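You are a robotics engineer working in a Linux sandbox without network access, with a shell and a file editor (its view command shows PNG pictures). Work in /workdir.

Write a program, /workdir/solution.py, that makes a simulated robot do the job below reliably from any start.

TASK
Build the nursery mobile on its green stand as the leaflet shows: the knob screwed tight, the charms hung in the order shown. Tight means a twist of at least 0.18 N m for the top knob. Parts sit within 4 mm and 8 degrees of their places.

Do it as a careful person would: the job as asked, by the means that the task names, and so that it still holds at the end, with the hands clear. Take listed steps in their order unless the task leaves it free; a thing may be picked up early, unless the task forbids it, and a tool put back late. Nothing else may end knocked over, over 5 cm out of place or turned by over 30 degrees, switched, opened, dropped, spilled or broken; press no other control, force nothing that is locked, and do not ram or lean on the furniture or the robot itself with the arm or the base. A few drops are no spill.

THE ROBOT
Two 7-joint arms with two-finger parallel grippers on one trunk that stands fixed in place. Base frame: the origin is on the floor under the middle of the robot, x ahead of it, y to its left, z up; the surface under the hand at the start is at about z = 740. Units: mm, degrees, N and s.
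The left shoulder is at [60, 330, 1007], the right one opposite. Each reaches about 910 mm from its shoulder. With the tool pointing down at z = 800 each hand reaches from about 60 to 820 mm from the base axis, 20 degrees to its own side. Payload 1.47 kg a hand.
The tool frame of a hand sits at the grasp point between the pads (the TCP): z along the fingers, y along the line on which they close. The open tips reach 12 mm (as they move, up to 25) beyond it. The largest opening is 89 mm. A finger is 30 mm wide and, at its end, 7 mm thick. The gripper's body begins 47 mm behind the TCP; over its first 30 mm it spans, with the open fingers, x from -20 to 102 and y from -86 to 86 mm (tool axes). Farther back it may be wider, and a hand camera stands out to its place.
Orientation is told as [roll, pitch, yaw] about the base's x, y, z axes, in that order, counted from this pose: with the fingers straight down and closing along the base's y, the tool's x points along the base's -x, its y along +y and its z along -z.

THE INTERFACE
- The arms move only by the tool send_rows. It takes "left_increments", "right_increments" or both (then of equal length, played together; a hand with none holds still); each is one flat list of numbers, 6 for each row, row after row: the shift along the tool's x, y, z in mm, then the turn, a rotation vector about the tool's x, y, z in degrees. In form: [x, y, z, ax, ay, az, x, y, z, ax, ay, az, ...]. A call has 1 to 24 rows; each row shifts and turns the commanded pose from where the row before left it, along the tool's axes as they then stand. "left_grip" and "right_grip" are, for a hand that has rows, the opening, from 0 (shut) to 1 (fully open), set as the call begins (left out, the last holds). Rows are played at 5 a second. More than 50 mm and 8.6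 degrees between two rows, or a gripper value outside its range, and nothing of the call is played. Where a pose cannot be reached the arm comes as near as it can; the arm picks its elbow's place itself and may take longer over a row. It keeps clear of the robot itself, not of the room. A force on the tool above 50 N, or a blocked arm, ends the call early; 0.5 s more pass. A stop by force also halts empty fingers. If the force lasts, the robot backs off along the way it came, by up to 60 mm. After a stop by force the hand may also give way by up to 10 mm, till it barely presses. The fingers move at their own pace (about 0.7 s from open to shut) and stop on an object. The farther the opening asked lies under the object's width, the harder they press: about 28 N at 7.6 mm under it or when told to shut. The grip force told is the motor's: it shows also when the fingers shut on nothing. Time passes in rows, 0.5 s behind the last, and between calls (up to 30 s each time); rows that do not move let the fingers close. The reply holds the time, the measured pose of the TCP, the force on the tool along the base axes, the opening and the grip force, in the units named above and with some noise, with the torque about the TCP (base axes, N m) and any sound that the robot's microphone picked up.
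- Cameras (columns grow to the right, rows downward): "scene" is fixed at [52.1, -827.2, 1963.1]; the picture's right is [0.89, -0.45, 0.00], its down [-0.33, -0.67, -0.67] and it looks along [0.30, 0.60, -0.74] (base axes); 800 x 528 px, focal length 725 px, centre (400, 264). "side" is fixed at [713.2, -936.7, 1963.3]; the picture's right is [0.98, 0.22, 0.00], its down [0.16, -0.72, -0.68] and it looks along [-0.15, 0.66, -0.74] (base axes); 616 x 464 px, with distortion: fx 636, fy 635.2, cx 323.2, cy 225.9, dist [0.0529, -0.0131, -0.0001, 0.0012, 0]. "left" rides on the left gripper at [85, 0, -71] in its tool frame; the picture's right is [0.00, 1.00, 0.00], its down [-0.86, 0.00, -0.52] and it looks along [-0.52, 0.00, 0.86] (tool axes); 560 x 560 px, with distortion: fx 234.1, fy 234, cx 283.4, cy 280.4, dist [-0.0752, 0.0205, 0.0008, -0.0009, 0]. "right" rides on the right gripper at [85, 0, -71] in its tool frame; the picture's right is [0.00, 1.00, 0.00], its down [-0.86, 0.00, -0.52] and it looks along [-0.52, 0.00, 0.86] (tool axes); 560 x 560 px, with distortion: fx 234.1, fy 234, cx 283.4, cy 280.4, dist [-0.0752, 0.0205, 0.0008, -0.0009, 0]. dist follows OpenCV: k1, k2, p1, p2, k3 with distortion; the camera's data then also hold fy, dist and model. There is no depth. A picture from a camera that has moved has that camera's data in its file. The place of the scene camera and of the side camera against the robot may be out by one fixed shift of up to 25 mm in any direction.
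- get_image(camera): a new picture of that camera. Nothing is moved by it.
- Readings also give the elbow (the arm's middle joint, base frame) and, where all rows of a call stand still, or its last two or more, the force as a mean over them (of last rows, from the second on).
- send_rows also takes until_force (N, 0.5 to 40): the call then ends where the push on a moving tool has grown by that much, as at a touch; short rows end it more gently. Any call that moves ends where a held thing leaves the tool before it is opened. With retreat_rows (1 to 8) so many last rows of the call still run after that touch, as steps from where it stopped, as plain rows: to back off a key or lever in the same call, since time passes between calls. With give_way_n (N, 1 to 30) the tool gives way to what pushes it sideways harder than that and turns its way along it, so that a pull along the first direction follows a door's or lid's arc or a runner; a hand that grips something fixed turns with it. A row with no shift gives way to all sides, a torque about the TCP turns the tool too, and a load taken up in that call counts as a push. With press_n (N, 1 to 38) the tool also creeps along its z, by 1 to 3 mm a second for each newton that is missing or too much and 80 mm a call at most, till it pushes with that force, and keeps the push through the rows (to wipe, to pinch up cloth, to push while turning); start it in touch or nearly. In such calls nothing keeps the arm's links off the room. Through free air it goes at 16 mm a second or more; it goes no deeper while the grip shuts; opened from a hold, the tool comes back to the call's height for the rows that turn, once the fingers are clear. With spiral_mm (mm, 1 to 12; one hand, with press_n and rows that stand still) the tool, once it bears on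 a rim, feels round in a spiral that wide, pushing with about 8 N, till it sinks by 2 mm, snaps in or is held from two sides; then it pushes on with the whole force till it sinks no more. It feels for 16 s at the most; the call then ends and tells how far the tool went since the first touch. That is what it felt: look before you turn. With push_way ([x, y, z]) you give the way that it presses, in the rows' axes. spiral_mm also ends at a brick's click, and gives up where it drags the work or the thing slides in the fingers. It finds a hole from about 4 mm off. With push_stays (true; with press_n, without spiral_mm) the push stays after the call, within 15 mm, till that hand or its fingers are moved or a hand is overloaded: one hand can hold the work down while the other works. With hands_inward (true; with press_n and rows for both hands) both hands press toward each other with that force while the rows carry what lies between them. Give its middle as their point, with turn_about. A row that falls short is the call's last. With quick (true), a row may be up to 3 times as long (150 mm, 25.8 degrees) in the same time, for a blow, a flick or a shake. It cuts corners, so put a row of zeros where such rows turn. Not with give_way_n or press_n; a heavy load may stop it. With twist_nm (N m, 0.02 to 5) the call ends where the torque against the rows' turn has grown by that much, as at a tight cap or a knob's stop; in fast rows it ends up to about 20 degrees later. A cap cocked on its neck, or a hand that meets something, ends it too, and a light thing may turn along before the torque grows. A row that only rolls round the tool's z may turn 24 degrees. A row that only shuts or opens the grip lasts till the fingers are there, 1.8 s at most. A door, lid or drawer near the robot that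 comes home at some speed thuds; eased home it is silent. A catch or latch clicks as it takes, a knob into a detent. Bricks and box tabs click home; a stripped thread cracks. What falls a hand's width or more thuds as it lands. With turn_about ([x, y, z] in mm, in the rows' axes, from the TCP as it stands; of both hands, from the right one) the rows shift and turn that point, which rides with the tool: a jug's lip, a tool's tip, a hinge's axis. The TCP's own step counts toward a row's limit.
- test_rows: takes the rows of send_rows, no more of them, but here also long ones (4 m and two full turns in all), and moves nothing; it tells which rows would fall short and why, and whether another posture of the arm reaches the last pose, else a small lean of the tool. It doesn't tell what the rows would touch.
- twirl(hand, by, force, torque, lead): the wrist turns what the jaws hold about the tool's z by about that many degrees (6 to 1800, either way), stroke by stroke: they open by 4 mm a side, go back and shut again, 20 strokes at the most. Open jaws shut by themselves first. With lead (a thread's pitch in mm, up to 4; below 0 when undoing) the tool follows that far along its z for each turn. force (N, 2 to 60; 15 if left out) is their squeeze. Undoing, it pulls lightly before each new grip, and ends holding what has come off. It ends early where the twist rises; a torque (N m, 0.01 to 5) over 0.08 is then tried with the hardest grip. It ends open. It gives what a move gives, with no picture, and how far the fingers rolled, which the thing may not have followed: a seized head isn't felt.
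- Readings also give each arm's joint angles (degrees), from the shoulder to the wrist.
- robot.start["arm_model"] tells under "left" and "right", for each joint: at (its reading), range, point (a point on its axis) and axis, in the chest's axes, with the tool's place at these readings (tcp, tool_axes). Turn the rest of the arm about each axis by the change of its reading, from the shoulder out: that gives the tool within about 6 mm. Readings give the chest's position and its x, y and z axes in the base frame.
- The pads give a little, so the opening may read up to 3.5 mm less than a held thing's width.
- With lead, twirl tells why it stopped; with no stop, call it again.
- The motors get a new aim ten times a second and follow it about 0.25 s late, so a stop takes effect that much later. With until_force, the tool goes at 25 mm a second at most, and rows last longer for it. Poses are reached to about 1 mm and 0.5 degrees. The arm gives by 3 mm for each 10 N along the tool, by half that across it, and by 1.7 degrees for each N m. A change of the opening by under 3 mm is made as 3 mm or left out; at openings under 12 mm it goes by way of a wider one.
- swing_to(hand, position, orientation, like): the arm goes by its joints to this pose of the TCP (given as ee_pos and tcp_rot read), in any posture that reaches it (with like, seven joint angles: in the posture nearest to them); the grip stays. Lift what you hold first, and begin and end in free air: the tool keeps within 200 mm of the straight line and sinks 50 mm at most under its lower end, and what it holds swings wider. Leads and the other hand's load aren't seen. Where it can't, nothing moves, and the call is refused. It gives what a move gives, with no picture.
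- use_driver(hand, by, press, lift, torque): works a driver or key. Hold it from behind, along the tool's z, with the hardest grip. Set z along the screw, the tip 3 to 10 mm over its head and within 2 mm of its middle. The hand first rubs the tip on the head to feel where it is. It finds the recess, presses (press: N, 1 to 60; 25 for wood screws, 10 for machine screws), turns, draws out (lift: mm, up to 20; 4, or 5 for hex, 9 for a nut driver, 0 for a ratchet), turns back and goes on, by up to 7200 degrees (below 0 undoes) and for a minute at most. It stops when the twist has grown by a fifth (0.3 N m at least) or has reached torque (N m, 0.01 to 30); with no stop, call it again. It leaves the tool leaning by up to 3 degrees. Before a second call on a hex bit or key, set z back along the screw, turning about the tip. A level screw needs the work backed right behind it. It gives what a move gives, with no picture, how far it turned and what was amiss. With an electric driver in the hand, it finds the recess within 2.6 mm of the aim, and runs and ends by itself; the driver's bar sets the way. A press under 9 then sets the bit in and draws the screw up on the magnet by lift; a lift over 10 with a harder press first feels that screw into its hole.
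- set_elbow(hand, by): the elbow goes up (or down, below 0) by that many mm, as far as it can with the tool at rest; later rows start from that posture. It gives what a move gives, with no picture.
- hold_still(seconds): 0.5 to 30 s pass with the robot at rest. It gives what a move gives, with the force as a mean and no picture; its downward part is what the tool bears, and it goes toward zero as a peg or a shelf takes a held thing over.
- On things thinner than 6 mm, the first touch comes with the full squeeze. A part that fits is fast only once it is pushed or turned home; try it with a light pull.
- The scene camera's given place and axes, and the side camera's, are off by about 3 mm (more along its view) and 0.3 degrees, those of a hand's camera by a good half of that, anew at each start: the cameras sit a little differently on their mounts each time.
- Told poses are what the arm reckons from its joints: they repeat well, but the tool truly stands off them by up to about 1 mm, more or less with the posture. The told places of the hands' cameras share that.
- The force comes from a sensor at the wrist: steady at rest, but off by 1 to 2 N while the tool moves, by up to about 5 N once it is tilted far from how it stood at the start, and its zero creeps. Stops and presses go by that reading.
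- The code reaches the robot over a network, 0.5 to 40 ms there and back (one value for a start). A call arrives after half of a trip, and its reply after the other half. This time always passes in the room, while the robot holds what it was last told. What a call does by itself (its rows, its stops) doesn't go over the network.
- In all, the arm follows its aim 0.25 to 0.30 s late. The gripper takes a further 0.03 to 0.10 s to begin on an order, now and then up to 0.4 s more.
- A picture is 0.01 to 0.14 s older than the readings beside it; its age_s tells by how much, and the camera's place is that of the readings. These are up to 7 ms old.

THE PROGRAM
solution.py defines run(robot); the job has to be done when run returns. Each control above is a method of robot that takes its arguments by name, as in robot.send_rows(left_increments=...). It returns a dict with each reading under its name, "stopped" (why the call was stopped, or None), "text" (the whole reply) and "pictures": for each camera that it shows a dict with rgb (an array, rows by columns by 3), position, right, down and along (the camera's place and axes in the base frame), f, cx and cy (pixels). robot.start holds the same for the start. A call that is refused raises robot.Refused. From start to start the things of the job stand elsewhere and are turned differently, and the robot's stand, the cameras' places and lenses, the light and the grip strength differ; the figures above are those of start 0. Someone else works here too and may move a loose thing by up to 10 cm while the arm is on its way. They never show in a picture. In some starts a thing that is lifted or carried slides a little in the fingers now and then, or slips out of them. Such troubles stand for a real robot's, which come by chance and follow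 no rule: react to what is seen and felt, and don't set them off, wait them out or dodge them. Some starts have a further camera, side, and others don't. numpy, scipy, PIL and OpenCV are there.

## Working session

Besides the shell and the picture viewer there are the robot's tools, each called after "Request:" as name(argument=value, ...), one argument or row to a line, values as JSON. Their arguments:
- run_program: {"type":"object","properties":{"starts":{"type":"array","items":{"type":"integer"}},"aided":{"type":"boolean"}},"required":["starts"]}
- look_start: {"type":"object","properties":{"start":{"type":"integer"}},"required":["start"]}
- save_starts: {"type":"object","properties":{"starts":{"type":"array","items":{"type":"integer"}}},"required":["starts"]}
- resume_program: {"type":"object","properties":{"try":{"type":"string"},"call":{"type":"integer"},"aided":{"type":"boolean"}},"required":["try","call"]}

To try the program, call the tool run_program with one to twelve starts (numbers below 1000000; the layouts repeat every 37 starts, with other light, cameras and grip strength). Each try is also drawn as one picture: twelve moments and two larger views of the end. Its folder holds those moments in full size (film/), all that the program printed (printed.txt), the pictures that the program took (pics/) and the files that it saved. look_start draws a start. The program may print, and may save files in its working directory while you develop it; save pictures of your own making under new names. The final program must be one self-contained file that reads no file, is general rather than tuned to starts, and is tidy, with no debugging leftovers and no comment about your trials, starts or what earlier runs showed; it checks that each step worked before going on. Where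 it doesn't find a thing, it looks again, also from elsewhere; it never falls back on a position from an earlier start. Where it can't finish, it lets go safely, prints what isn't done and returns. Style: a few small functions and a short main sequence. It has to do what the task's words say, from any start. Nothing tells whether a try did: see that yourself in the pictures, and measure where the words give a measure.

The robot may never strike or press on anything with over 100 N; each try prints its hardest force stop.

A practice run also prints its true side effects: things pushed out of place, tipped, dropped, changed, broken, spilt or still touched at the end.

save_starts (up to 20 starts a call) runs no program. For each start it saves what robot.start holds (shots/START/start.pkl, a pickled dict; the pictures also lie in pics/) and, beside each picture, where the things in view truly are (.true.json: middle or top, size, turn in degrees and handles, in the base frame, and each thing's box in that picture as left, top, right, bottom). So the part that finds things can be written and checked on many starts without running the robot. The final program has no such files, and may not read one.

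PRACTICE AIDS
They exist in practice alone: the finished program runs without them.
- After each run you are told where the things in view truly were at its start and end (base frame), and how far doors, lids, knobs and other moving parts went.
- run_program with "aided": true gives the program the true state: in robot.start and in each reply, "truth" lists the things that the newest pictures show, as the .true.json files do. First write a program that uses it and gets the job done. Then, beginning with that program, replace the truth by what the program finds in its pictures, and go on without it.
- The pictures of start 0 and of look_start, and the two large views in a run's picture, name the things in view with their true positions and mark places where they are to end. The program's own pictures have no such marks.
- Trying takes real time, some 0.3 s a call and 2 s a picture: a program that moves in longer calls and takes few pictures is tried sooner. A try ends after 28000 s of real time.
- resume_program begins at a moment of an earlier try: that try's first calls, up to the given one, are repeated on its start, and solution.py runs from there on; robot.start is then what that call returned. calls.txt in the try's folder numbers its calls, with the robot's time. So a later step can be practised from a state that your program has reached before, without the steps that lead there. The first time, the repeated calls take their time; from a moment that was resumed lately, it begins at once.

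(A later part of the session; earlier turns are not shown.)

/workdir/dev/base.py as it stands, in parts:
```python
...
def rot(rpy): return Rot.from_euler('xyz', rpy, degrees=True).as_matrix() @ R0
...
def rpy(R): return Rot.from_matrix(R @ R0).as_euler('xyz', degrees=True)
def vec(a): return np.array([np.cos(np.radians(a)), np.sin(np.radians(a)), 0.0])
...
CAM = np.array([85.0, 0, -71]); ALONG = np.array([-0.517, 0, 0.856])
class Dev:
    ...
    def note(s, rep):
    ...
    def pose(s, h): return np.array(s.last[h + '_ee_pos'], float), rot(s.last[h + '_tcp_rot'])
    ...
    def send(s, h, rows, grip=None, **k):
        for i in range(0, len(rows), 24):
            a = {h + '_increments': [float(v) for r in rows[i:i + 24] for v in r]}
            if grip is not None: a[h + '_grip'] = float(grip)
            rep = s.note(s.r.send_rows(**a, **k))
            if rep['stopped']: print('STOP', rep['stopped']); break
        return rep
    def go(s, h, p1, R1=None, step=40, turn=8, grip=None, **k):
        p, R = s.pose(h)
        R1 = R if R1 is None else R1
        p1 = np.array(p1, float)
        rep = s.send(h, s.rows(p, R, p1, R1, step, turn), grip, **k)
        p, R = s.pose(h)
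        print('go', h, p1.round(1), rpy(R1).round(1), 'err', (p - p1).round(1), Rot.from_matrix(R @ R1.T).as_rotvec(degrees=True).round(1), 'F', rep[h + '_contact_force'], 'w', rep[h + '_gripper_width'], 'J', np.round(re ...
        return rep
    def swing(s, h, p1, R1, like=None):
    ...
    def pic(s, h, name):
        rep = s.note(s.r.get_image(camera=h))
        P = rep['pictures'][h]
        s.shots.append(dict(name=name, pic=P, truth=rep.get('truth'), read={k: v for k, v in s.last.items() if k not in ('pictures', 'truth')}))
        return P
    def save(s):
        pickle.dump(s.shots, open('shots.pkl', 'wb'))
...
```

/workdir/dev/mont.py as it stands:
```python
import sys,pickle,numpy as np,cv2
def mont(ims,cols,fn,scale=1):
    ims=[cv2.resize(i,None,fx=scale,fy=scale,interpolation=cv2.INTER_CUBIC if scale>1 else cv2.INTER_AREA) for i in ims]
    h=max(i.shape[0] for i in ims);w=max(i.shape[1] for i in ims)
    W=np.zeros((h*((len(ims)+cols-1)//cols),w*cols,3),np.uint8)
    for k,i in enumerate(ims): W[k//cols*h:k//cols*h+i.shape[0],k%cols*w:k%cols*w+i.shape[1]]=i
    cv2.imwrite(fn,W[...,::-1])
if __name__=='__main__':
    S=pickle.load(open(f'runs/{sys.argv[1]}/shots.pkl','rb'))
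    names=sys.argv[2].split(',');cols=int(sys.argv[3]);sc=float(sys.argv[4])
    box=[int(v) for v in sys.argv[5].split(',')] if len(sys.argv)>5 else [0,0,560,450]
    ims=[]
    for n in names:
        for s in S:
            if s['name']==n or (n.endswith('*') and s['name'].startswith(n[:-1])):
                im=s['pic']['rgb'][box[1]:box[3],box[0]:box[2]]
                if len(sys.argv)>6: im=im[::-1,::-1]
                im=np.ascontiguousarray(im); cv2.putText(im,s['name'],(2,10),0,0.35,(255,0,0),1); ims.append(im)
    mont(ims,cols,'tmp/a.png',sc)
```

View /workdir/tmp/a.png

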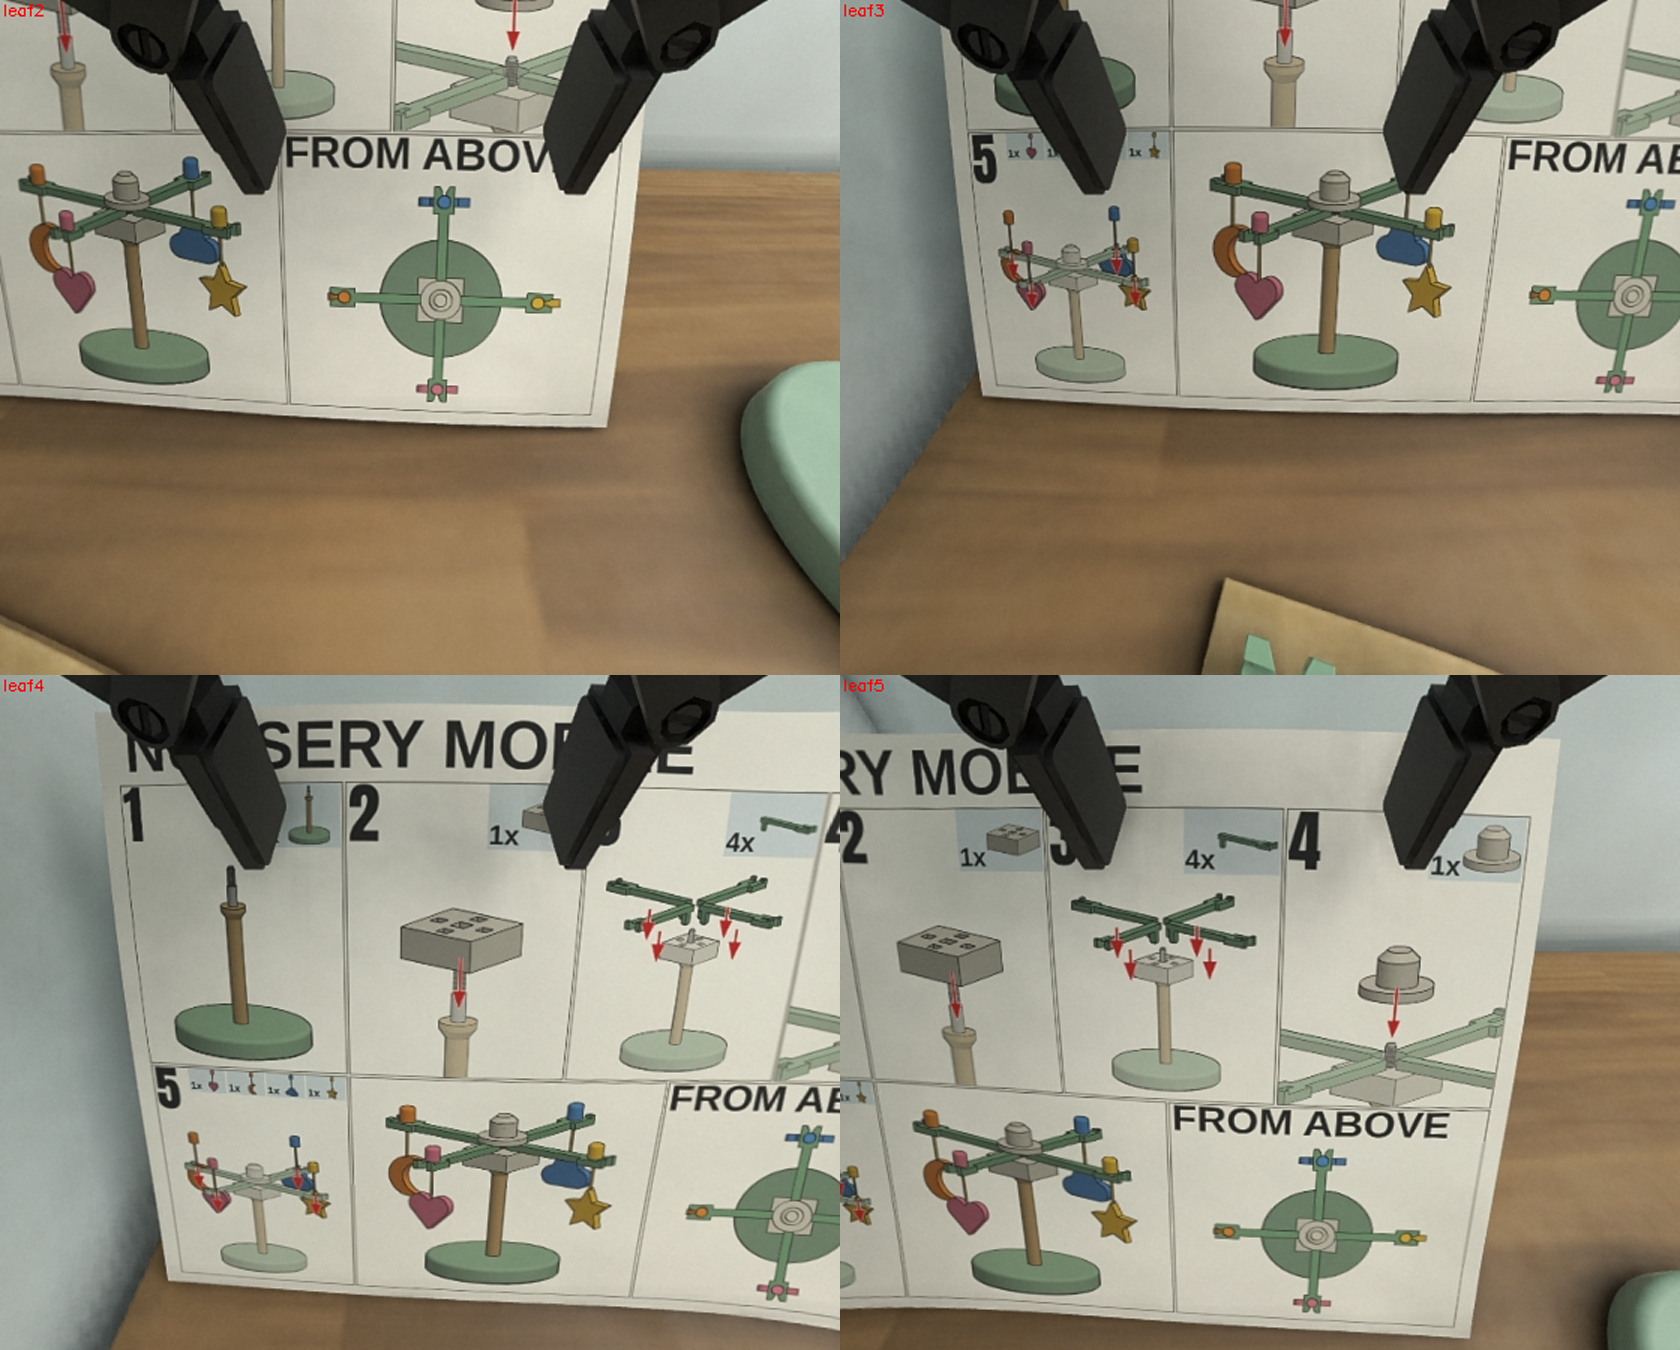

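```bash
cd /workdir; python3 dev/mont.py 004_start3 boardtop,boardside,knob,hub,stud,stud2 2 1.7 50,80,520,420 r; cp tmp/a.png tmp/b.png;  python3 dev/mont.py 004_start3 charm1,charm2,charm3,charm4 2 1.7 30,60,530,430 r
```

```text
(no output)
```

View /workdir/tmp/b.png

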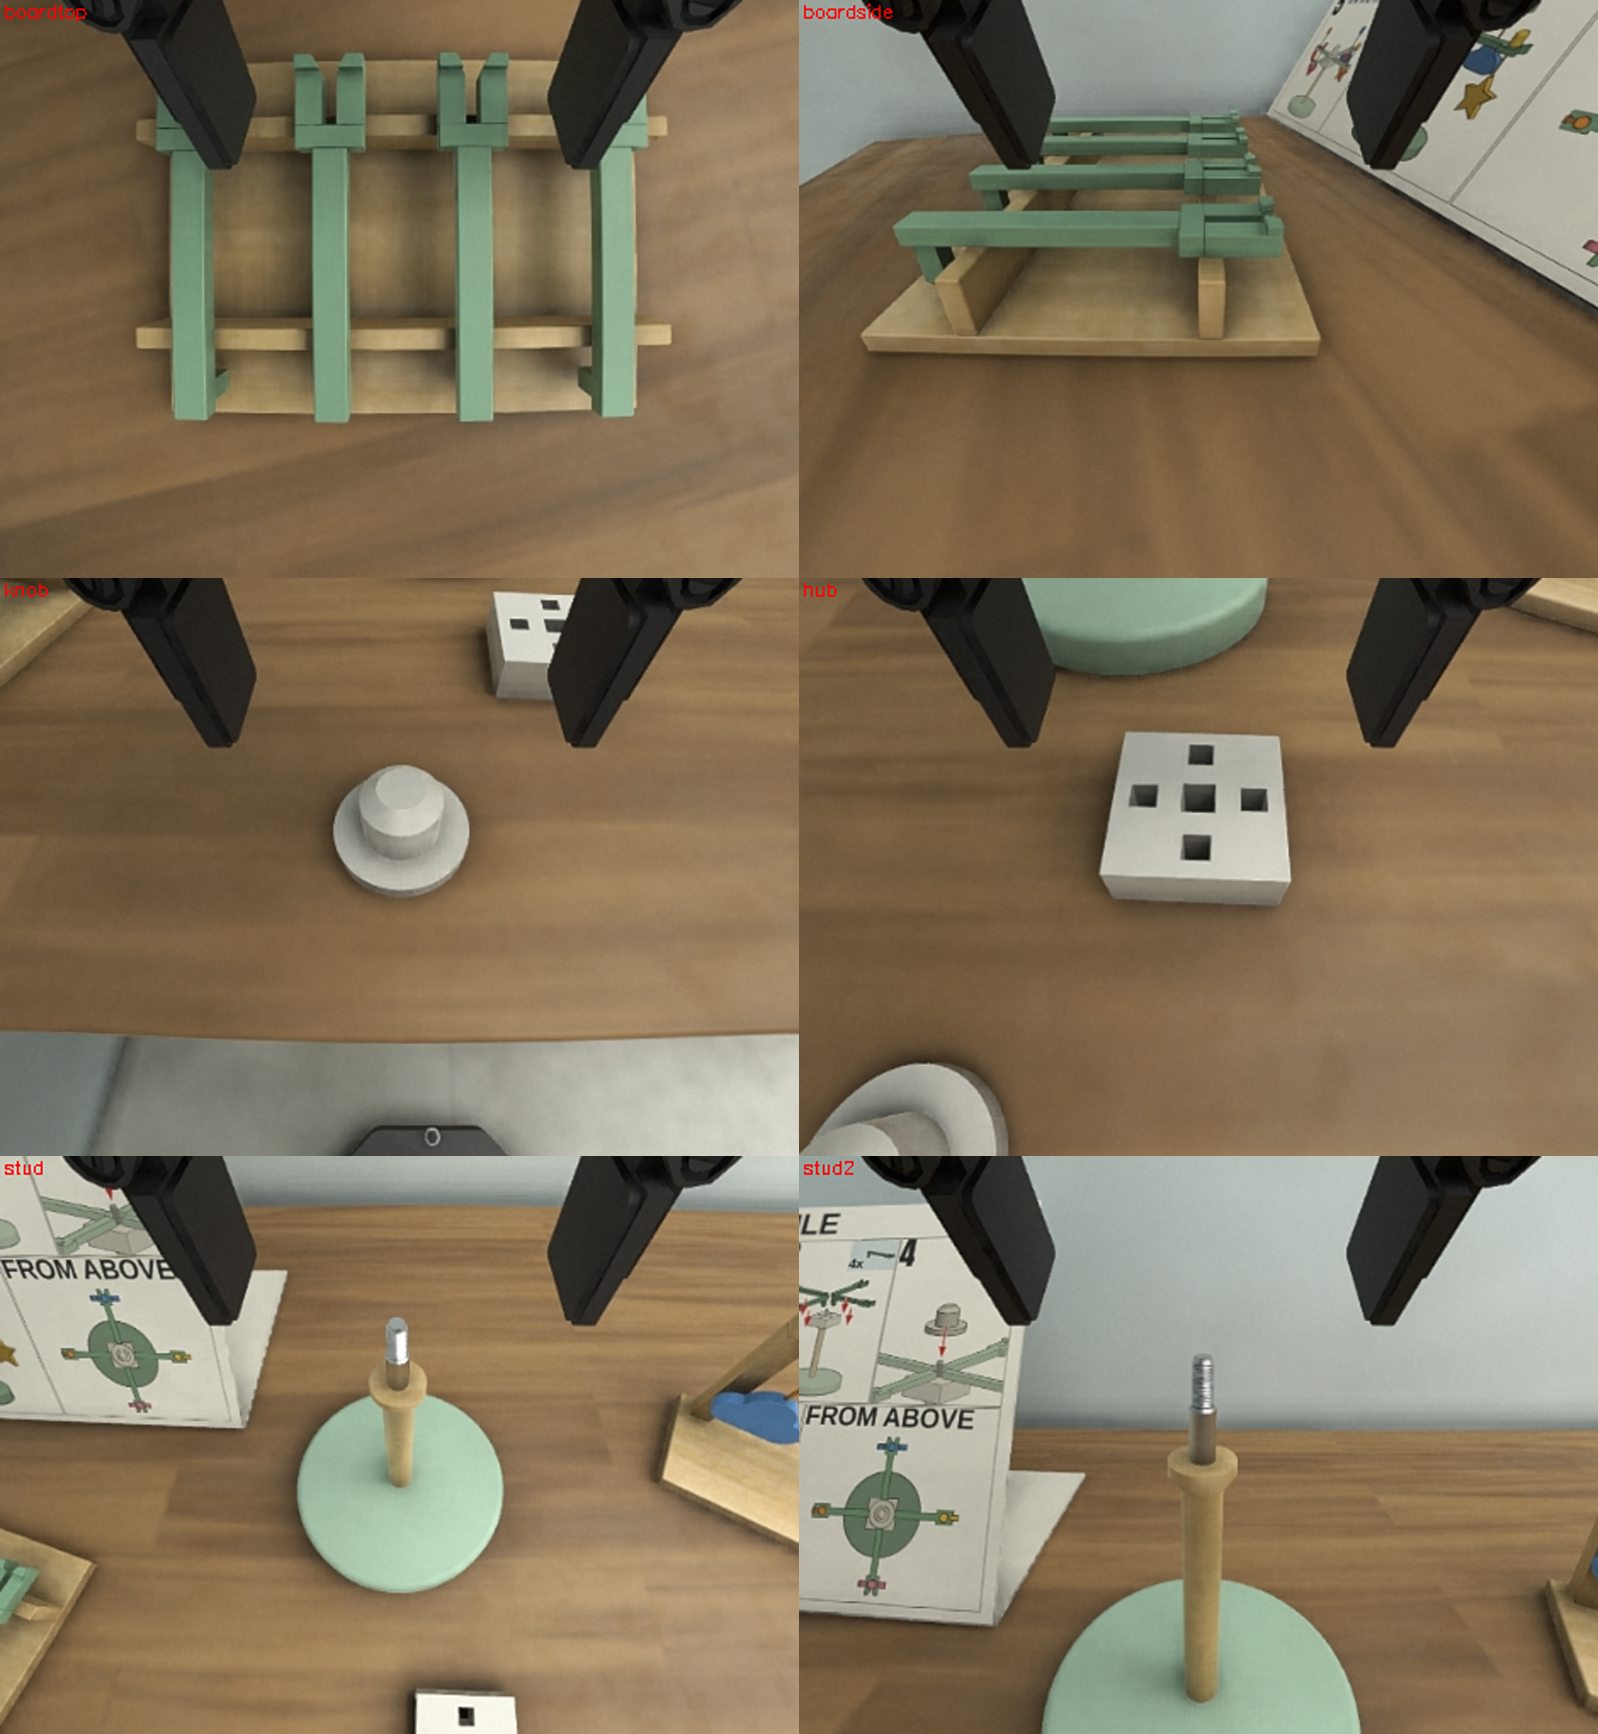

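View /workdir/tmp/a.png

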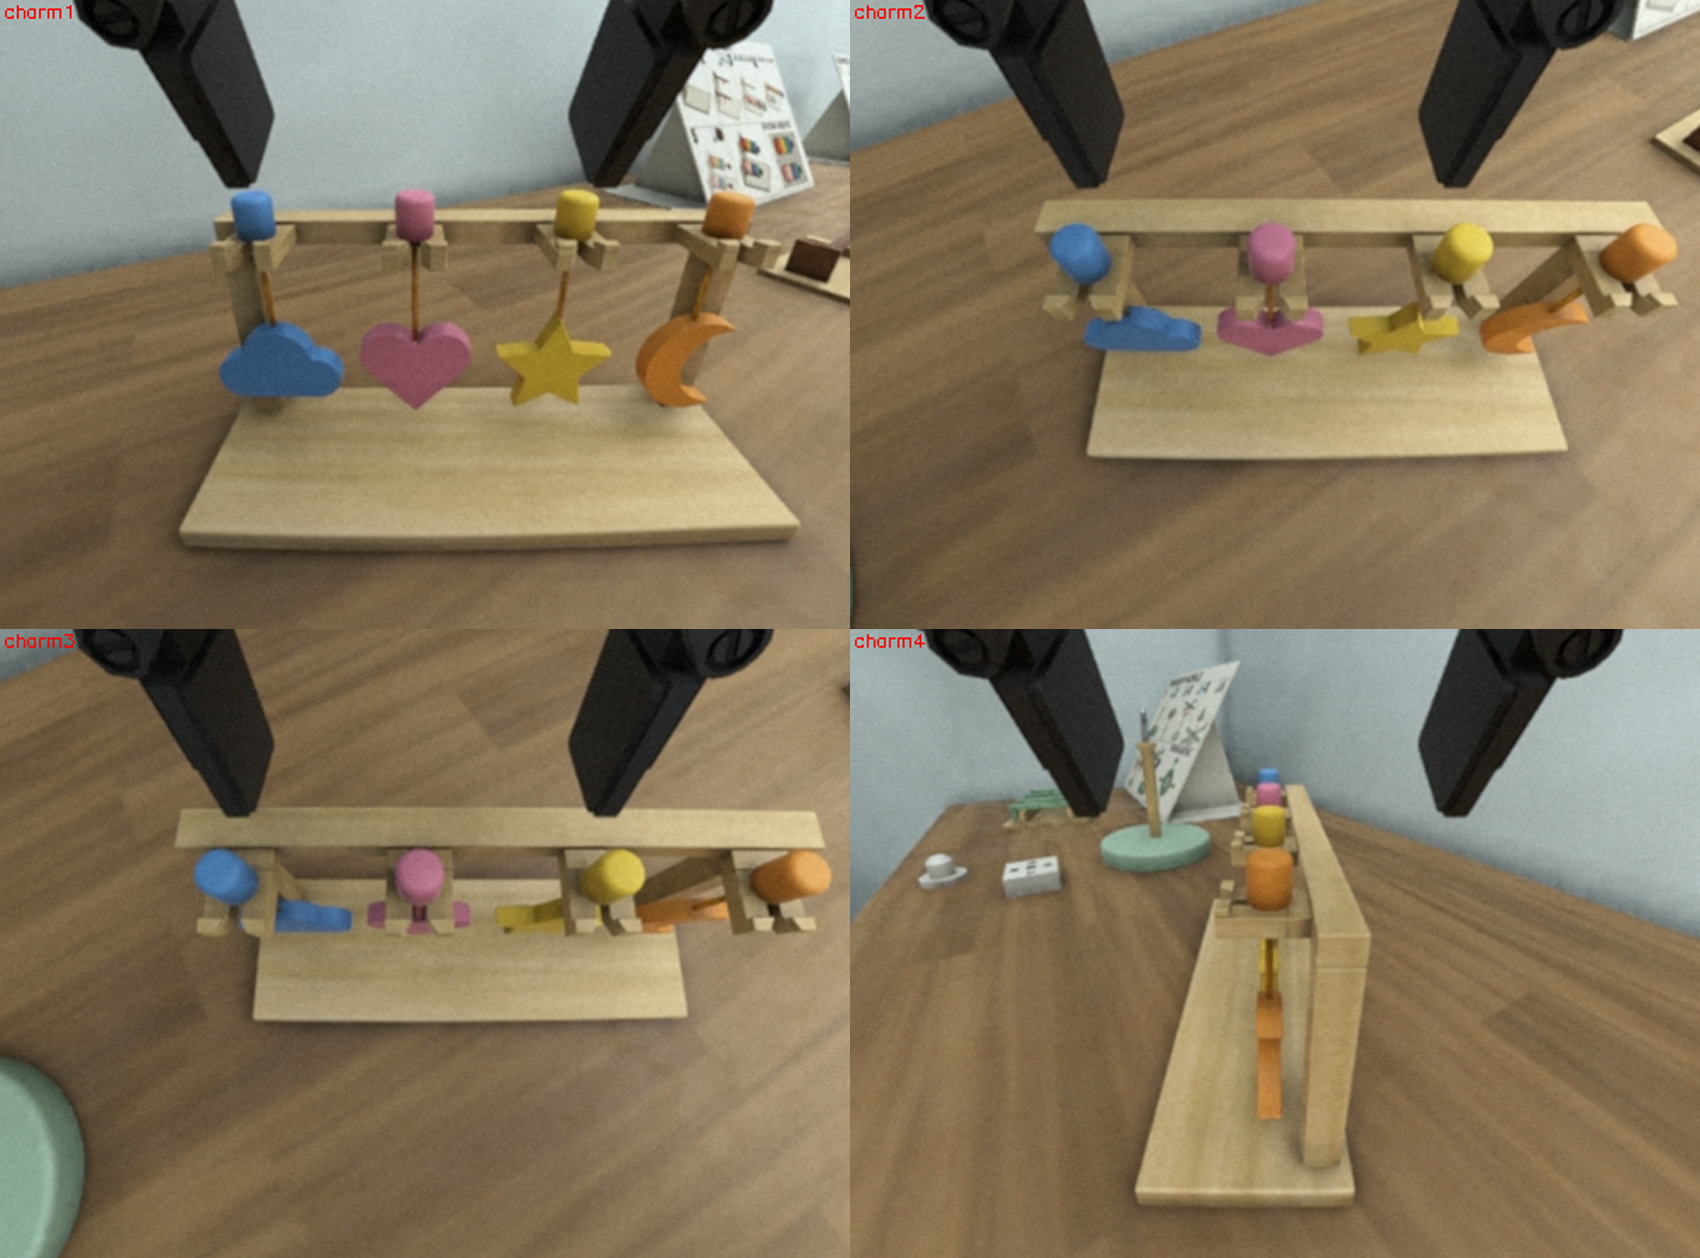

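```bash
cd /workdir; cat >> dev/base.py <<'E'
class Kin:
    def __init__(s, start, h):
        m = start['arm_model'][h]
        C = np.array(start['chest axes'], float).T; c = np.array(start['chest position'], float)
        s.at = np.array(m['at']); s.lim = np.array(m['range'])
        s.pt = np.array(m['point']) @ C.T + c
        s.ax = np.array(m['axis']) @ C.T; s.ax /= np.linalg.norm(s.ax, axis=1)[:, None]
        s.tcp = C @ m['tcp'] + c; s.R = Rot.from_matrix(C @ np.array(m['tool_axes']).T).as_matrix()
        s.side = 1 if h == 'left' else -1
    def fk(s, q):
        M = Rot.from_rotvec(s.ax * (np.array(q) - s.at)[:, None], degrees=True).as_matrix()
        R = np.eye(3); t = np.zeros(3); P = []; A = []
        for i in range(7):
            P.append(R @ s.pt[i] + t); A.append(R @ s.ax[i])
            t = t + R @ (s.pt[i] - M[i] @ s.pt[i]); R = R @ M[i]
        return R @ s.tcp + t, R @ s.R, np.array(P), np.array(A)
    def ik(s, p, R, q3=0.0, q0=None):
        d = np.array(p) - s.pt[0]; az = np.degrees(np.arctan2(d[1], d[0]))
        q = np.array([-s.side * az - q3, 10, q3, 95, 0, 75, 0.0]) if q0 is None else np.array(q0, float)
        if q0 is None:
            Rq = s.fk(q)[1]; a = s.fk(q)[3][6]
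            q[6] = np.degrees(np.arctan2(np.cross(Rq[:, 1], R[:, 1]) @ a, Rq[:, 1] @ R[:, 1]))
        for it in range(60):
            pq, Rq, P, A = s.fk(q)
            e = np.r_[p - pq, 200 * Rot.from_matrix(R @ Rq.T).as_rotvec()]
            if np.linalg.norm(e) < 0.2: return q
            J = np.vstack([np.cross(A, pq - P).T, 200 * A.T]); J[:, 2] = 0
            dq = np.degrees(J.T @ np.linalg.solve(J @ J.T + 100 * np.eye(6), e))
            q += dq * min(1, 20 / np.abs(dq).max())
        return None
E
cat > tmp/t.py <<'E'
exec(open('dev/base.py').read())
np.set_printoptions(suppress=True,precision=1,linewidth=200)
st=pickle.load(open('shots/3/start.pkl','rb'))
K={h:Kin(st,h) for h in('left','right')}
for s in pickle.load(open('runs/004_start3/shots.pkl','rb'))[::3]:
    for h in K:
        r=s['read'];p,R,P,A=K[h].fk(r[h+'_joint angles'])
        print(h,p-r[h+'_ee_pos'],rpy(R)-r[h+'_tcp_rot'],P[3]-r[h+'_elbow'])
for tilt in (0,15,30,45):
  for z in (790,900,960,1050):
    row=[]
    for x in range(300,960,10):
        q=K['left'].ik(np.array([x,330,z]),rot([0,tilt,180]))
        if q is not None and q[3]>30: row.append((x-60,q))
    print(tilt,z,row[0],row[-1])
E
python3 tmp/t.py
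```

```text
left [ 0.2 -0.2  0.7] [ 0.  -0.1 -0.1] [-0.5  0.4  0.4]
right [-0.   0.4 -0.5] [-0.  0.  0.] [ 0.3 -0.1  0. ]
left [ 0.4 -0.1  0.4] [-0.1 -0.1 -0. ] [-0.1 -0.2 -0.2]
right [ 0.   0.1 -0.3] [-0.  0.  0.] [ 0.1 -0.1  0.1]
left [ 0.   0.8 -0.4] [0.1 0.  0.1] [-0.4  0.  -0.1]
right [0.7 0.1 0.2] [ 0.1 -0.1 -0. ] [ 0.3 -0.5  0.3]
left [ 0.4 -0.3  0.1] [-0. -0.  0.] [0.  0.3 0.1]
right [ 0.4 -0.1  0.1] [ 0.  -0.1 -0.1] [ 0.4  0.4 -0.6]
left [ 0.1  0.3 -0.2] [-0. -0.  0.] [-0.2 -0.3  0.3]
right [-0.2  0.5 -0.5] [-0.  0. -0.] [0.  0.5 0.1]
left [ 0.2  0.3 -0.2] [-0. -0.  0.] [-0.2 -0.3  0.3]
right [ 0.3  0.2 -0.2] [-0.1  0.   0. ] [-0.   0.1  0.2]
0 790 (240, array([  0.1, -24.5,   0. , 174.6,   0. ,  29.9,   0.1])) (720, array([ 0. , 70.1,  0. , 36.1,  0. , 73.9,  0. ]))
0 900 (240, array([  0.1, -45.4,   0. , 165.2,   0. ,  60.1,   0.1])) (700, array([ 0. , 56.6,  0. , 42.5,  0. , 80.9,  0. ]))
0 960 (240, array([  0.1, -48.7,   0. , 156.8,   0. ,  71.9,   0.1])) (690, array([ 0. , 55.7,  0. , 34.3,  0. , 90. ,  0. ]))
0 1050 (240, array([  0.1, -48. ,   0. , 141.8,   0. ,  86.3,   0.1])) (650, array([ 0. , 44.7,  0. , 38.4,  0. , 96.9,  0. ]))
15 790 (240, array([  0.1, -34.5,   0. , 187.3,  -0.1,  12.2,   0.1])) (780, array([ 0. , 71.1,  0. , 38.8,  0. , 55.1,  0. ]))
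15 900 (240, array([  0.1, -65. ,   0. , 177.5,  -0. ,  52.5,   0.1])) (770, array([ 0. , 61. ,  0. , 39.2,  0. , 64.8,  0. ]))
15 960 (240, array([  0.1, -66.7,   0. , 168.2,  -0. ,  63.5,   0.1])) (760, array([ 0. , 58.5,  0. , 33.8,  0. , 72.6,  0. ]))
15 1050 (240, array([  0.1, -63.4,   0. , 152.4,  -0. ,  76. ,   0.1])) (720, array([ 0. , 44.7,  0. , 43.1,  0. , 77.2,  0. ]))
30 790 (240, array([ -0. , -22.9,   0. , 196.3,  -0.1, -23.4,   0.1])) (830, array([ 0. , 74.5,  0. , 39.7, -0. , 35.9,  0. ]))
30 900 (240, array([  0.1, -96.2,   0. , 191. ,  -0. ,  55.2,   0.1])) (830, array([ 0. , 66.4,  0. , 36.3, -0. , 47.2,  0. ]))
30 960 (240, array([  0.1, -89.5,   0. , 180.1,  -0. ,  59.4,   0.1])) (820, array([ 0. , 60.4,  0. , 37.5, -0. , 52.1,  0. ]))
30 1050 (240, array([  0.1, -80.3,   0. , 163.5,  -0. ,  66.9,   0.1])) (790, array([ 0. , 49.2,  0. , 42.5, -0. , 58.3,  0. ]))
45 790 (240, array([   0.2,   46.7,    0. ,  188.6,    0.1, -100.3,    0.1])) (860, array([ 0. , 77.6,  0. , 43. , -0. , 14.4,  0. ]))
45 900 (280, array([   0.1, -108. ,    0. ,  201.8,   -0.1,   41.2,    0.1])) (870, array([ 0. , 69.4,  0. , 39.9, -0. , 25.7,  0. ]))
45 960 (240, array([   0.2, -131.8,    0. ,  193.6,   -0.1,   73.2,    0.1])) (870, array([ 0. , 67.4,  0. , 33.7, -0. , 33.8,  0. ]))
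45 1050 (240, array([   0.1, -100.6,    0. ,  175.1,   -0.1,   60.5,    0.1])) (850, array([ 0. , 56.6,  0. , 38.7, -0. , 39.8,  0. ]))
```

```bash
cd /workdir; cat >> dev/base.py <<'E'
def tool(head, tilt=0): return rot([0, tilt, head + 180])
def wrap(a): return (a + 180) % 360 - 180
class Dev2(Dev):
    def __init__(s, robot):
        Dev.__init__(s, robot)
        st = robot.start
        if 'arm_model' not in st: st = pickle.load(open('/workdir/shots/%d/start.pkl' % START, 'rb'))
        s.K = {h: Kin(st, h) for h in ('left', 'right')}
    def jump(s, h, p, R):
        q = s.K[h].ik(np.array(p, float), R)
        return s.swing(h, p, R, None if q is None else [float(v) for v in q])
    def grip(s, h, w):
        rep = s.send(h, [[0] * 6], grip=w / 89)
        print('grip', h, w, rep[h + '_gripper_width'], rep[h + '_finger_force'], rep[h + '_contact_force'], rep['time_s'])
    def still(s, h, t=0.6):
        rep = s.note(s.r.hold_still(seconds=t)); print('still', rep[h + '_ee_pos'], rep[h + '_contact_force'], rep[h + '_torque'])
    def tell(s, *names):
        for n in names:
            for x in s.last.get('truth', []):
                if x['name'] == n: print('   truth', n, x['centre'], x['yaw'], x['tilt'], x['foot_top_z'])
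E
cat > dev/e2.py <<'E'
START = 12
def run(robot):
    d = Dev2(robot); T = d.T; L = 'left'; Rr = 'right'
    try:
        d.jump(L, [480, 300, 1050], tool(0)); d.jump(Rr, [480, -350, 1050], tool(0))
        hb = np.array(T['mobile hub']['centre']); st = np.array(T['mobile stand']['centre']); st[2] = 0
        H = T['mobile hub']['yaw']
        d.go(L, hb + [0, 0, 100], tool(H)); d.pic(L, 'hub_a')
        d.go(L, hb + [0, 0, 45], tool(H)); d.pic(L, 'hub_b')
        d.go(L, [hb[0], hb[1], 768.5]); d.pic(L, 'hub_c')
        d.grip(L, 0); d.pic(L, 'hub_d'); d.still(L)
        d.go(L, [hb[0], hb[1], 1000]); d.still(L); d.pic(L, 'hub_e'); d.tell('mobile hub')
        d.go(L, st + [0, 0, 1000], tool(-45)); d.pic(L, 'hub_f')
        d.go(L, st + [0, 0, 968], tool(-45)); d.pic(L, 'hub_g'); d.tell('mobile hub', 'mobile stand')
        d.go(L, st + [0, 0, 905], tool(-45), step=4, until_force=4); print(d.last['text'][:1500]); d.pic(L, 'hub_h'); d.tell('mobile hub', 'mobile stand')
        rep = d.send(L, [[0] * 6] * 5, press_n=8, spiral_mm=3); print(rep['text'][:900]); d.pic(L, 'hub_i'); d.tell('mobile hub', 'mobile stand')
        p, R = d.pose(L)
        d.go(L, p + [0, 0, 1], tool(-25), turn=3); print(d.last['left_torque']); d.pic(L, 'hub_j'); d.tell('mobile hub', 'mobile stand')
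        d.go(L, p + [0, 0, 1], tool(-45), turn=3); print(d.last['left_torque'])
        d.grip(L, 80); d.go(L, p + [0, 0, 50]); d.pic(L, 'hub_k'); d.tell('mobile hub', 'mobile stand')
        d.go(L, p + [0, 0, 90])
        a = sorted(T['arms'], key=lambda x: x['centre'][1])[0]; c = np.array(a['centre']); H = a['yaw']; g = c - 15 * vec(H)
        d.go(L, [g[0], g[1], 1000], tool(H), grip=34 / 89)
        d.go(L, [g[0], g[1], 830]); d.pic(L, 'arm_a')
        d.go(L, [g[0], g[1], 789]); d.pic(L, 'arm_b')
        d.grip(L, 0); d.pic(L, 'arm_c')
        d.go(L, [g[0], g[1], 1050]); d.still(L); d.pic(L, 'arm_d'); d.tell('mobile arm')
        d.go(L, [450, 60, 1090], tool(45))
        p, R = d.pose(L); peg = p - 42 * vec(45) + [0, 0, -28]
        Rv = tool(90, 80); cam = peg + [0, -75, 5]
        d.jump(Rr, cam - Rv @ CAM + [0, -80, 0], Rv); d.go(Rr, cam - Rv @ CAM, Rv); d.pic(Rr, 'peg_a')
        d.go(L, peg + 42 * vec(0) + [0, 0, 28], tool(0)); d.pic(Rr, 'peg_b')
        d.go(L, peg + 42 * vec(0) + [-100, 0, 28], tool(0)); d.pic(Rr, 'peg_c')
        d.go(L, peg + 42 * vec(0) + [-100, 0, 60], tool(0)); d.go(L, peg + 42 * vec(90) + [0, 0, 28], tool(90)); d.pic(Rr, 'peg_d')
        d.go(Rr, cam - Rv @ CAM + [0, -150, 0], Rv)
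        d.jump(Rr, [480, -350, 1050], tool(0))
        d.go(L, st + vec(-45) * 60 + [0, 0, 1000], tool(-45))
        d.go(L, st + vec(-45) * 60 + [0, 0, 960], tool(-45)); d.pic(L, 'arm_e'); d.tell('mobile arm', 'mobile hub')
    finally:
        d.save()
E
cat dev/base.py dev/e2.py > solution.py
```

```text
(no output)
```

Request:
run_program(
  starts=[12],
  aided=true,
)

```text
start 12: the program ran to its end; ended at 67 s after 55 calls; force stops 0; side effects: mobile arm3 is still touched; picture: runs/005_start12/film.png
truly, at the start (base frame, mm): mobile stand middle [551.0, 57.0, 835.0], turned -20.0 degrees; mobile hub middle [616.0, 216.0, 751.0], turned -44.0 degrees; mobile arm middle [591.0, 465.0, 766.0], turned 0.0 degrees; mobile arm middle [591.0, 415.0, 766.0], turned 0.0 degrees; mobile arm middle [591.0, 365.0, 766.0], turned 0.0 degrees; mobile arm middle [591.0, 315.0, 766.0], turned 0.0 degrees; star charm middle [627.0, -302.0, 828.0], turned -105.0 degrees; cloud charm middle [660.0, -175.0, 832.0], turned -105.0 degrees; moon charm middle [610.0, -366.0, 827.0], turned -105.0 degrees; heart charm middle [643.0, -239.0, 827.0], turned -105.0 degrees; top knob middle [403.0, 116.0, 756.0], turned 54.0 degrees; end knob middle [460.0, -676.0, 761.0], turned 28.0 degrees; knob rest middle [460.0, -710.0, 747.0], turned -90.0 degrees; ribbon rod middle [575.0, -709.0, 766.0], turned 90.0 degrees; parts board middle [593.0, 390.0, 755.0], turned -90.0 degrees; ribbon rod middle [645.0, -709.0, 766.0], turned 90.0 degrees
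truly, at the end (base frame, mm): mobile stand middle [551.0, 57.0, 835.0], turned -20.0 degrees; mobile hub middle [551.0, 57.0, 901.0], turned -45.0 degrees; mobile arm middle [591.0, 465.0, 766.0], turned 0.0 degrees; mobile arm middle [591.0, 415.0, 766.0], turned 0.0 degrees; mobile arm middle [591.0, 365.0, 766.0], turned 0.0 degrees; mobile arm middle [604.0, 3.0, 939.0], turned -45.0 degrees; star charm middle [627.0, -302.0, 828.0], turned -105.0 degrees; cloud charm middle [660.0, -175.0, 832.0], turned -105.0 degrees; moon charm middle [610.0, -366.0, 827.0], turned -105.0 degrees; heart charm middle [643.0, -239.0, 827.0], turned -105.0 degrees; top knob middle [403.0, 116.0, 756.0], turned 54.0 degrees; charm stand middle [625.0, -268.0, 804.0], turned 165.0 degrees; nursery mobile leaflet middle [799.0, 287.0, 873.0], turned -87.0 degrees; parts board middle [593.0, 390.0, 755.0], turned -90.0 degrees; end knob middle [460.0, -676.0, 761.0], turned 28.0 degrees
 t 37.0
grip left 0 12.0 27.5 [-0.2, -0.2, 0.0] 38.1
go left [ 576.  315. 1050.] [  0.2   0.  179.9] err [-0.2 -0.5  0.1] [0. 0. 0.] F [-0.4, -0.1, 0.0] w 12.0 J [ 4.  7. -3. 95.  1. 78.  1.] t 40.9
still [575.8, 314.5, 1050.2] [-0.3, -0.4, -0.1] [0.05, -0.04, 0.0]
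   truth mobile arm [591.0, 465.0, 766.0] 0.0 0 [752.0, 781.0]
   truth mobile arm [591.0, 415.0, 766.0] 0.0 0 [752.0, 781.0]
   truth mobile arm [591.0, 365.0, 766.0] 0.0 0 [752.0, 781.0]
   truth mobile arm [591.0, 314.0, 1028.0] 0.0 0 [1014.0, 1043.0]
go left [ 450.   60. 1090.] [   0.    0. -135.] err [ 0.2 -0.5 -1. ] [ 0.3 -0.1 -0.2] F [-0.1, -0.6, 0.2] w 12.0 J [21. -0. 14. 98. -0. 83. 80.] t 44.4
swing right [420.5 -70.  970. ] [ -0.  80. -90.] err [ 0.1  0.1 -0.1] J [  10.   -1.   -4.  144.   88.   79. -143.] t 47.8 None
go right [420.5  10.  970. ] [ -0.  80. -90.] err [ 0.3 -0.4  0.1] [ 0.  -0.1  0.1] F [-0.9, 0.2, 0.7] w 88.8 J [  16.    2.    2.  140.   99.   71. -143.] t 48.8
go left [ 462.5   29.8 1089. ] [  0.   0. 180.] err [ 0.2 -0.4  1.2] [-0.1  0.  -0.2] F [-0.5, -0.4, 0.3] w 12.0 J [22.  5. 16. 91. -1. 84. 38.] t 51.4
go left [ 362.5   29.8 1089. ] [  0.   0. 180.] err [-0.2  0.7 -0.4] [-0.1  0.1 -0.1] F [-0.1, -0.3, -0.1] w 12.0 J [ 24. -11.  18. 108.   4.  82.  42.] t 52.7
go left [ 362.5   29.8 1121. ] [  0.   0. 180.] err [-0.4 -0.2  0.1] [-0.1  0.1 -0.1] F [-0.1, -0.3, 0.1] w 12.0 J [ 24. -10.  18. 102.   3.  88.  42.] t 53.5
go left [ 420.5   71.8 1089. ] [  0.   0. -90.] err [1.  0.9 0.4] [ 0.  -0.4  0.1] F [-0.4, -0.4, 0.3] w 12.0 J [ 14.  -7.  20. 104.   2.  82. 124.] t 56.7
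go right [ 420.5 -140.   970. ] [ -0.  80. -90.] err [-0.5 -0.1  0.3] [ 0.  -0.  -0.1] F [-0.6, 0.4, 0.7] w 88.8 J [   3.   -1.  -10.  144.   78.   86. -143.] t 58.0
swing right [ 480 -350 1050] [  0.   0. 180.] err [0.4 0.1 0.4] J [ -3. -11.   0. 115.  -0.  76.  -2.] t 61.5 None
go left [ 593.4   14.6 1000. ] [  0.   0. 135.] err [-0.9  0.5 -1.9] [0.1 0.4 0.2] F [-0.4, 0.0, -0.1] w 12.0 J [ 13.  32.  26.  70. -14.  81.  -7.] t 65.5
go left [593.4  14.6 960. ] [  0.   0. 135.] err [-0.2 -1.1  1.4] [-0.   0.1  0.2] F [0.0, -0.4, -0.2] w 12.0 J [ 13.  33.  26.  76. -14.  75.  -6.] t 67.0
   truth mobile arm [591.0, 465.0, 766.0] 0.0 0 [752.0, 781.0]
   truth mobile arm [591.0, 415.0, 766.0] 0.0 0 [752.0, 781.0]
   truth mobile arm [591.0, 365.0, 766.0] 0.0 0 [752.0, 781.0]
   truth mobile arm [604.0, 3.0, 939.0] -45.0 0 [925.0, 954.0]
   truth mobile hub [551.0, 57.0, 901.0] -45.0 0 [890.0, 912.0]
```

```bash
cd /workdir; grep -v -E '^(right_|chest|left_(elbow|joint|gripper|finger))' runs/005_start12/printed.txt | sed -n 5,52p | cut -c1-260 | sed 's/J \[.*\] t/t/'; python3 dev/mont.py 005_start12 hub_d,hub_f,hub_g,hub_k,arm_b,arm_e,peg_a,peg_b,peg_d 3 1.3 80,110,490,460
```

```text
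go left [616.  216.  768.5] [ -0.3   0.2 136.1] err [-0.5 -0.3  0.3] [-0.1 -0.1  0. ] F [-0.1, -0.3, 0.2] w 88.8 t 11.2
grip left 0 56.0 28.0 [-0.1, -0.4, 0.0] 12.9
still [615.7, 215.9, 767.9] [-0.3, -0.2, 0.2] [0.04, -0.05, 0.0]
go left [ 616.  216. 1000.] [ -0.3   0.2 136.1] err [-0.8 -0.6  0.6] [0. 0. 0.] F [-0.3, -0.3, -0.3] w 56.0 t 15.9
still [615.3, 215.6, 1000.1] [-0.3, -0.4, -0.7] [0.05, -0.03, 0.0]
   truth mobile hub [616.0, 215.0, 979.0] -44.0 0 [968.0, 991.0]
go left [ 551.   57. 1000.] [  0.   0. 135.] err [-0.1  0.5 -0.1] [ 0.1 -0.1  0.2] F [0.1, -0.3, -0.4] w 56.0 t 18.6
go left [551.  57. 968.] [  0.   0. 135.] err [ 0.4 -0.2  0. ] [ 0.   0.  -0.4] F [-0.1, 0.2, -0.4] w 56.0 t 19.6
   truth mobile hub [552.0, 56.0, 947.0] -45.0 0 [936.0, 958.0]
   truth mobile stand [551.0, 57.0, 835.0] -20.0 0 [740.0, 929.0]
STOP stopped in row 9 (left hand): the force on the tool changed by as much as was asked; the commanded pose now lies on the row's line, as far along as the tool got
go left [551.  57. 905.] [  0.   0. 135.] err [ 0.1 -0.1 37.5] [ 0.   0.  -0.4] F [-0.5, 0.4, 0.1] w 56.0 t 21.9
time_s: 21.9
left_ee_pos: [551.1, 56.9, 942.5]
left_tcp_rot: [0.0, 0.0, 134.6]
left_contact_force: [-0.5, 0.4, 0.1]
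left_torque: [0.04, 0.0, 0.0]
left joints allow a turn about the tool's z of: [170.0, -200.0]
stopped in row 9 (left hand): the force on the tool changed by as much as was asked; the commanded pose now lies on the row's line, as far along as the tool got
   truth mobile hub [551.0, 56.0, 921.0] -45.0 1 [910.0, 933.0]
   truth mobile stand [551.0, 57.0, 835.0] -20.0 0 [740.0, 929.0]
STOP stopped in row 5 (left hand): it sank and bears again, or is held from two sides; the commanded pose is now the measured one
time_s: 25.4
left_ee_pos: [550.5, 57.5, 921.9]
left_tcp_rot: [0.0, 0.5, 134.9]
left_contact_force: [-0.3, -0.4, 0.7]
left_mean force: [-1.07, 0.54, 3.53]
left_torque: [0.07, -0.03, -0.01]
left joints allow a turn about the tool's z of: [170.0, -200.0]
the left tool went since the first touch: [-0.6, 0.4, -20.7]
stopped in 
   truth mobile hub [551.0, 57.0, 901.0] -45.0 0 [890.0, 912.0]
   truth mobile stand [551.0, 57.0, 835.0] -20.0 0 [740.0, 929.0]
go left [550.5  57.5 922.9] [  0.   0. 155.] err [-0.4 -0.2 -0.2] [ 0.2  0.1 -0. ] F [-0.2, -0.5, -0.2] w 56.0 t 27.4
[0.07, -0.03, -0.01]
   truth mobile hub [550.0, 57.0, 902.0] -25.0 1 [890.0, 913.0]
   truth mobile stand [551.0, 57.0, 835.0] -20.0 0 [740.0, 929.0]
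go left [550.5  57.5 922.9] [  0.   0. 135.] err [ 0.1 -0.2 -0.6] [-0.1  0.1  0. ] F [-0.3, 0.0, -0.5] w 56.0 t 29.4
[0.02, -0.02, -0.01]
grip left 80 79.6 0.0 [-0.1, -0.2, 0.0] 30.6
go left [550.5  57.5 971.9] [1.00e-01 0.00e+00 1.35e+02] err [0.  0.8 0. ] [-0.1 -0.1  0. ] F [-0.2, 0.2, -0.4] w 79.6 t 31.5
   truth mobile hub [551.0, 57.0, 901.0] -45.0 0 [890.0, 912.0]
   truth mobile stand [551.0, 57.0, 835.0] -20.0 0 [740.0, 929.0]
go left [ 550.5   57.5 1011.9] [1.00e-01 2.00e-01 1.35e+02] err [-0.3 -0.1  0.9] [0. 0. 0.] F [0.0, -0.3, 0.0] w 79.6 t 32.5
go left [ 576.  315. 1000.] [  0.   0. 180.] err [ 0.9 -0.4 -0.7] [-0.3 -0.1 -0. ] F [-0.3, -0.5, 0.3] w 33.5 t 34.4
go left [576. 315. 830.] [3.0e-01 1.0e-01 1.8e+02] err [-0.1  1.6 -0.3] [ 0.1  0.1 -0.1] F [0.1, -0.3, -0.1] w 34.1 t 36.0
go left [576. 315. 789.] [  0.2   0.  179.9] err [ 0.1 -0.4 -0.3] [0. 0. 0.] F [-0.1, -0.2, 0.4] w 34.1 t 37.0
grip left 0 12.0 27.5 [-0.2, -0.2, 0.0] 38.1
```

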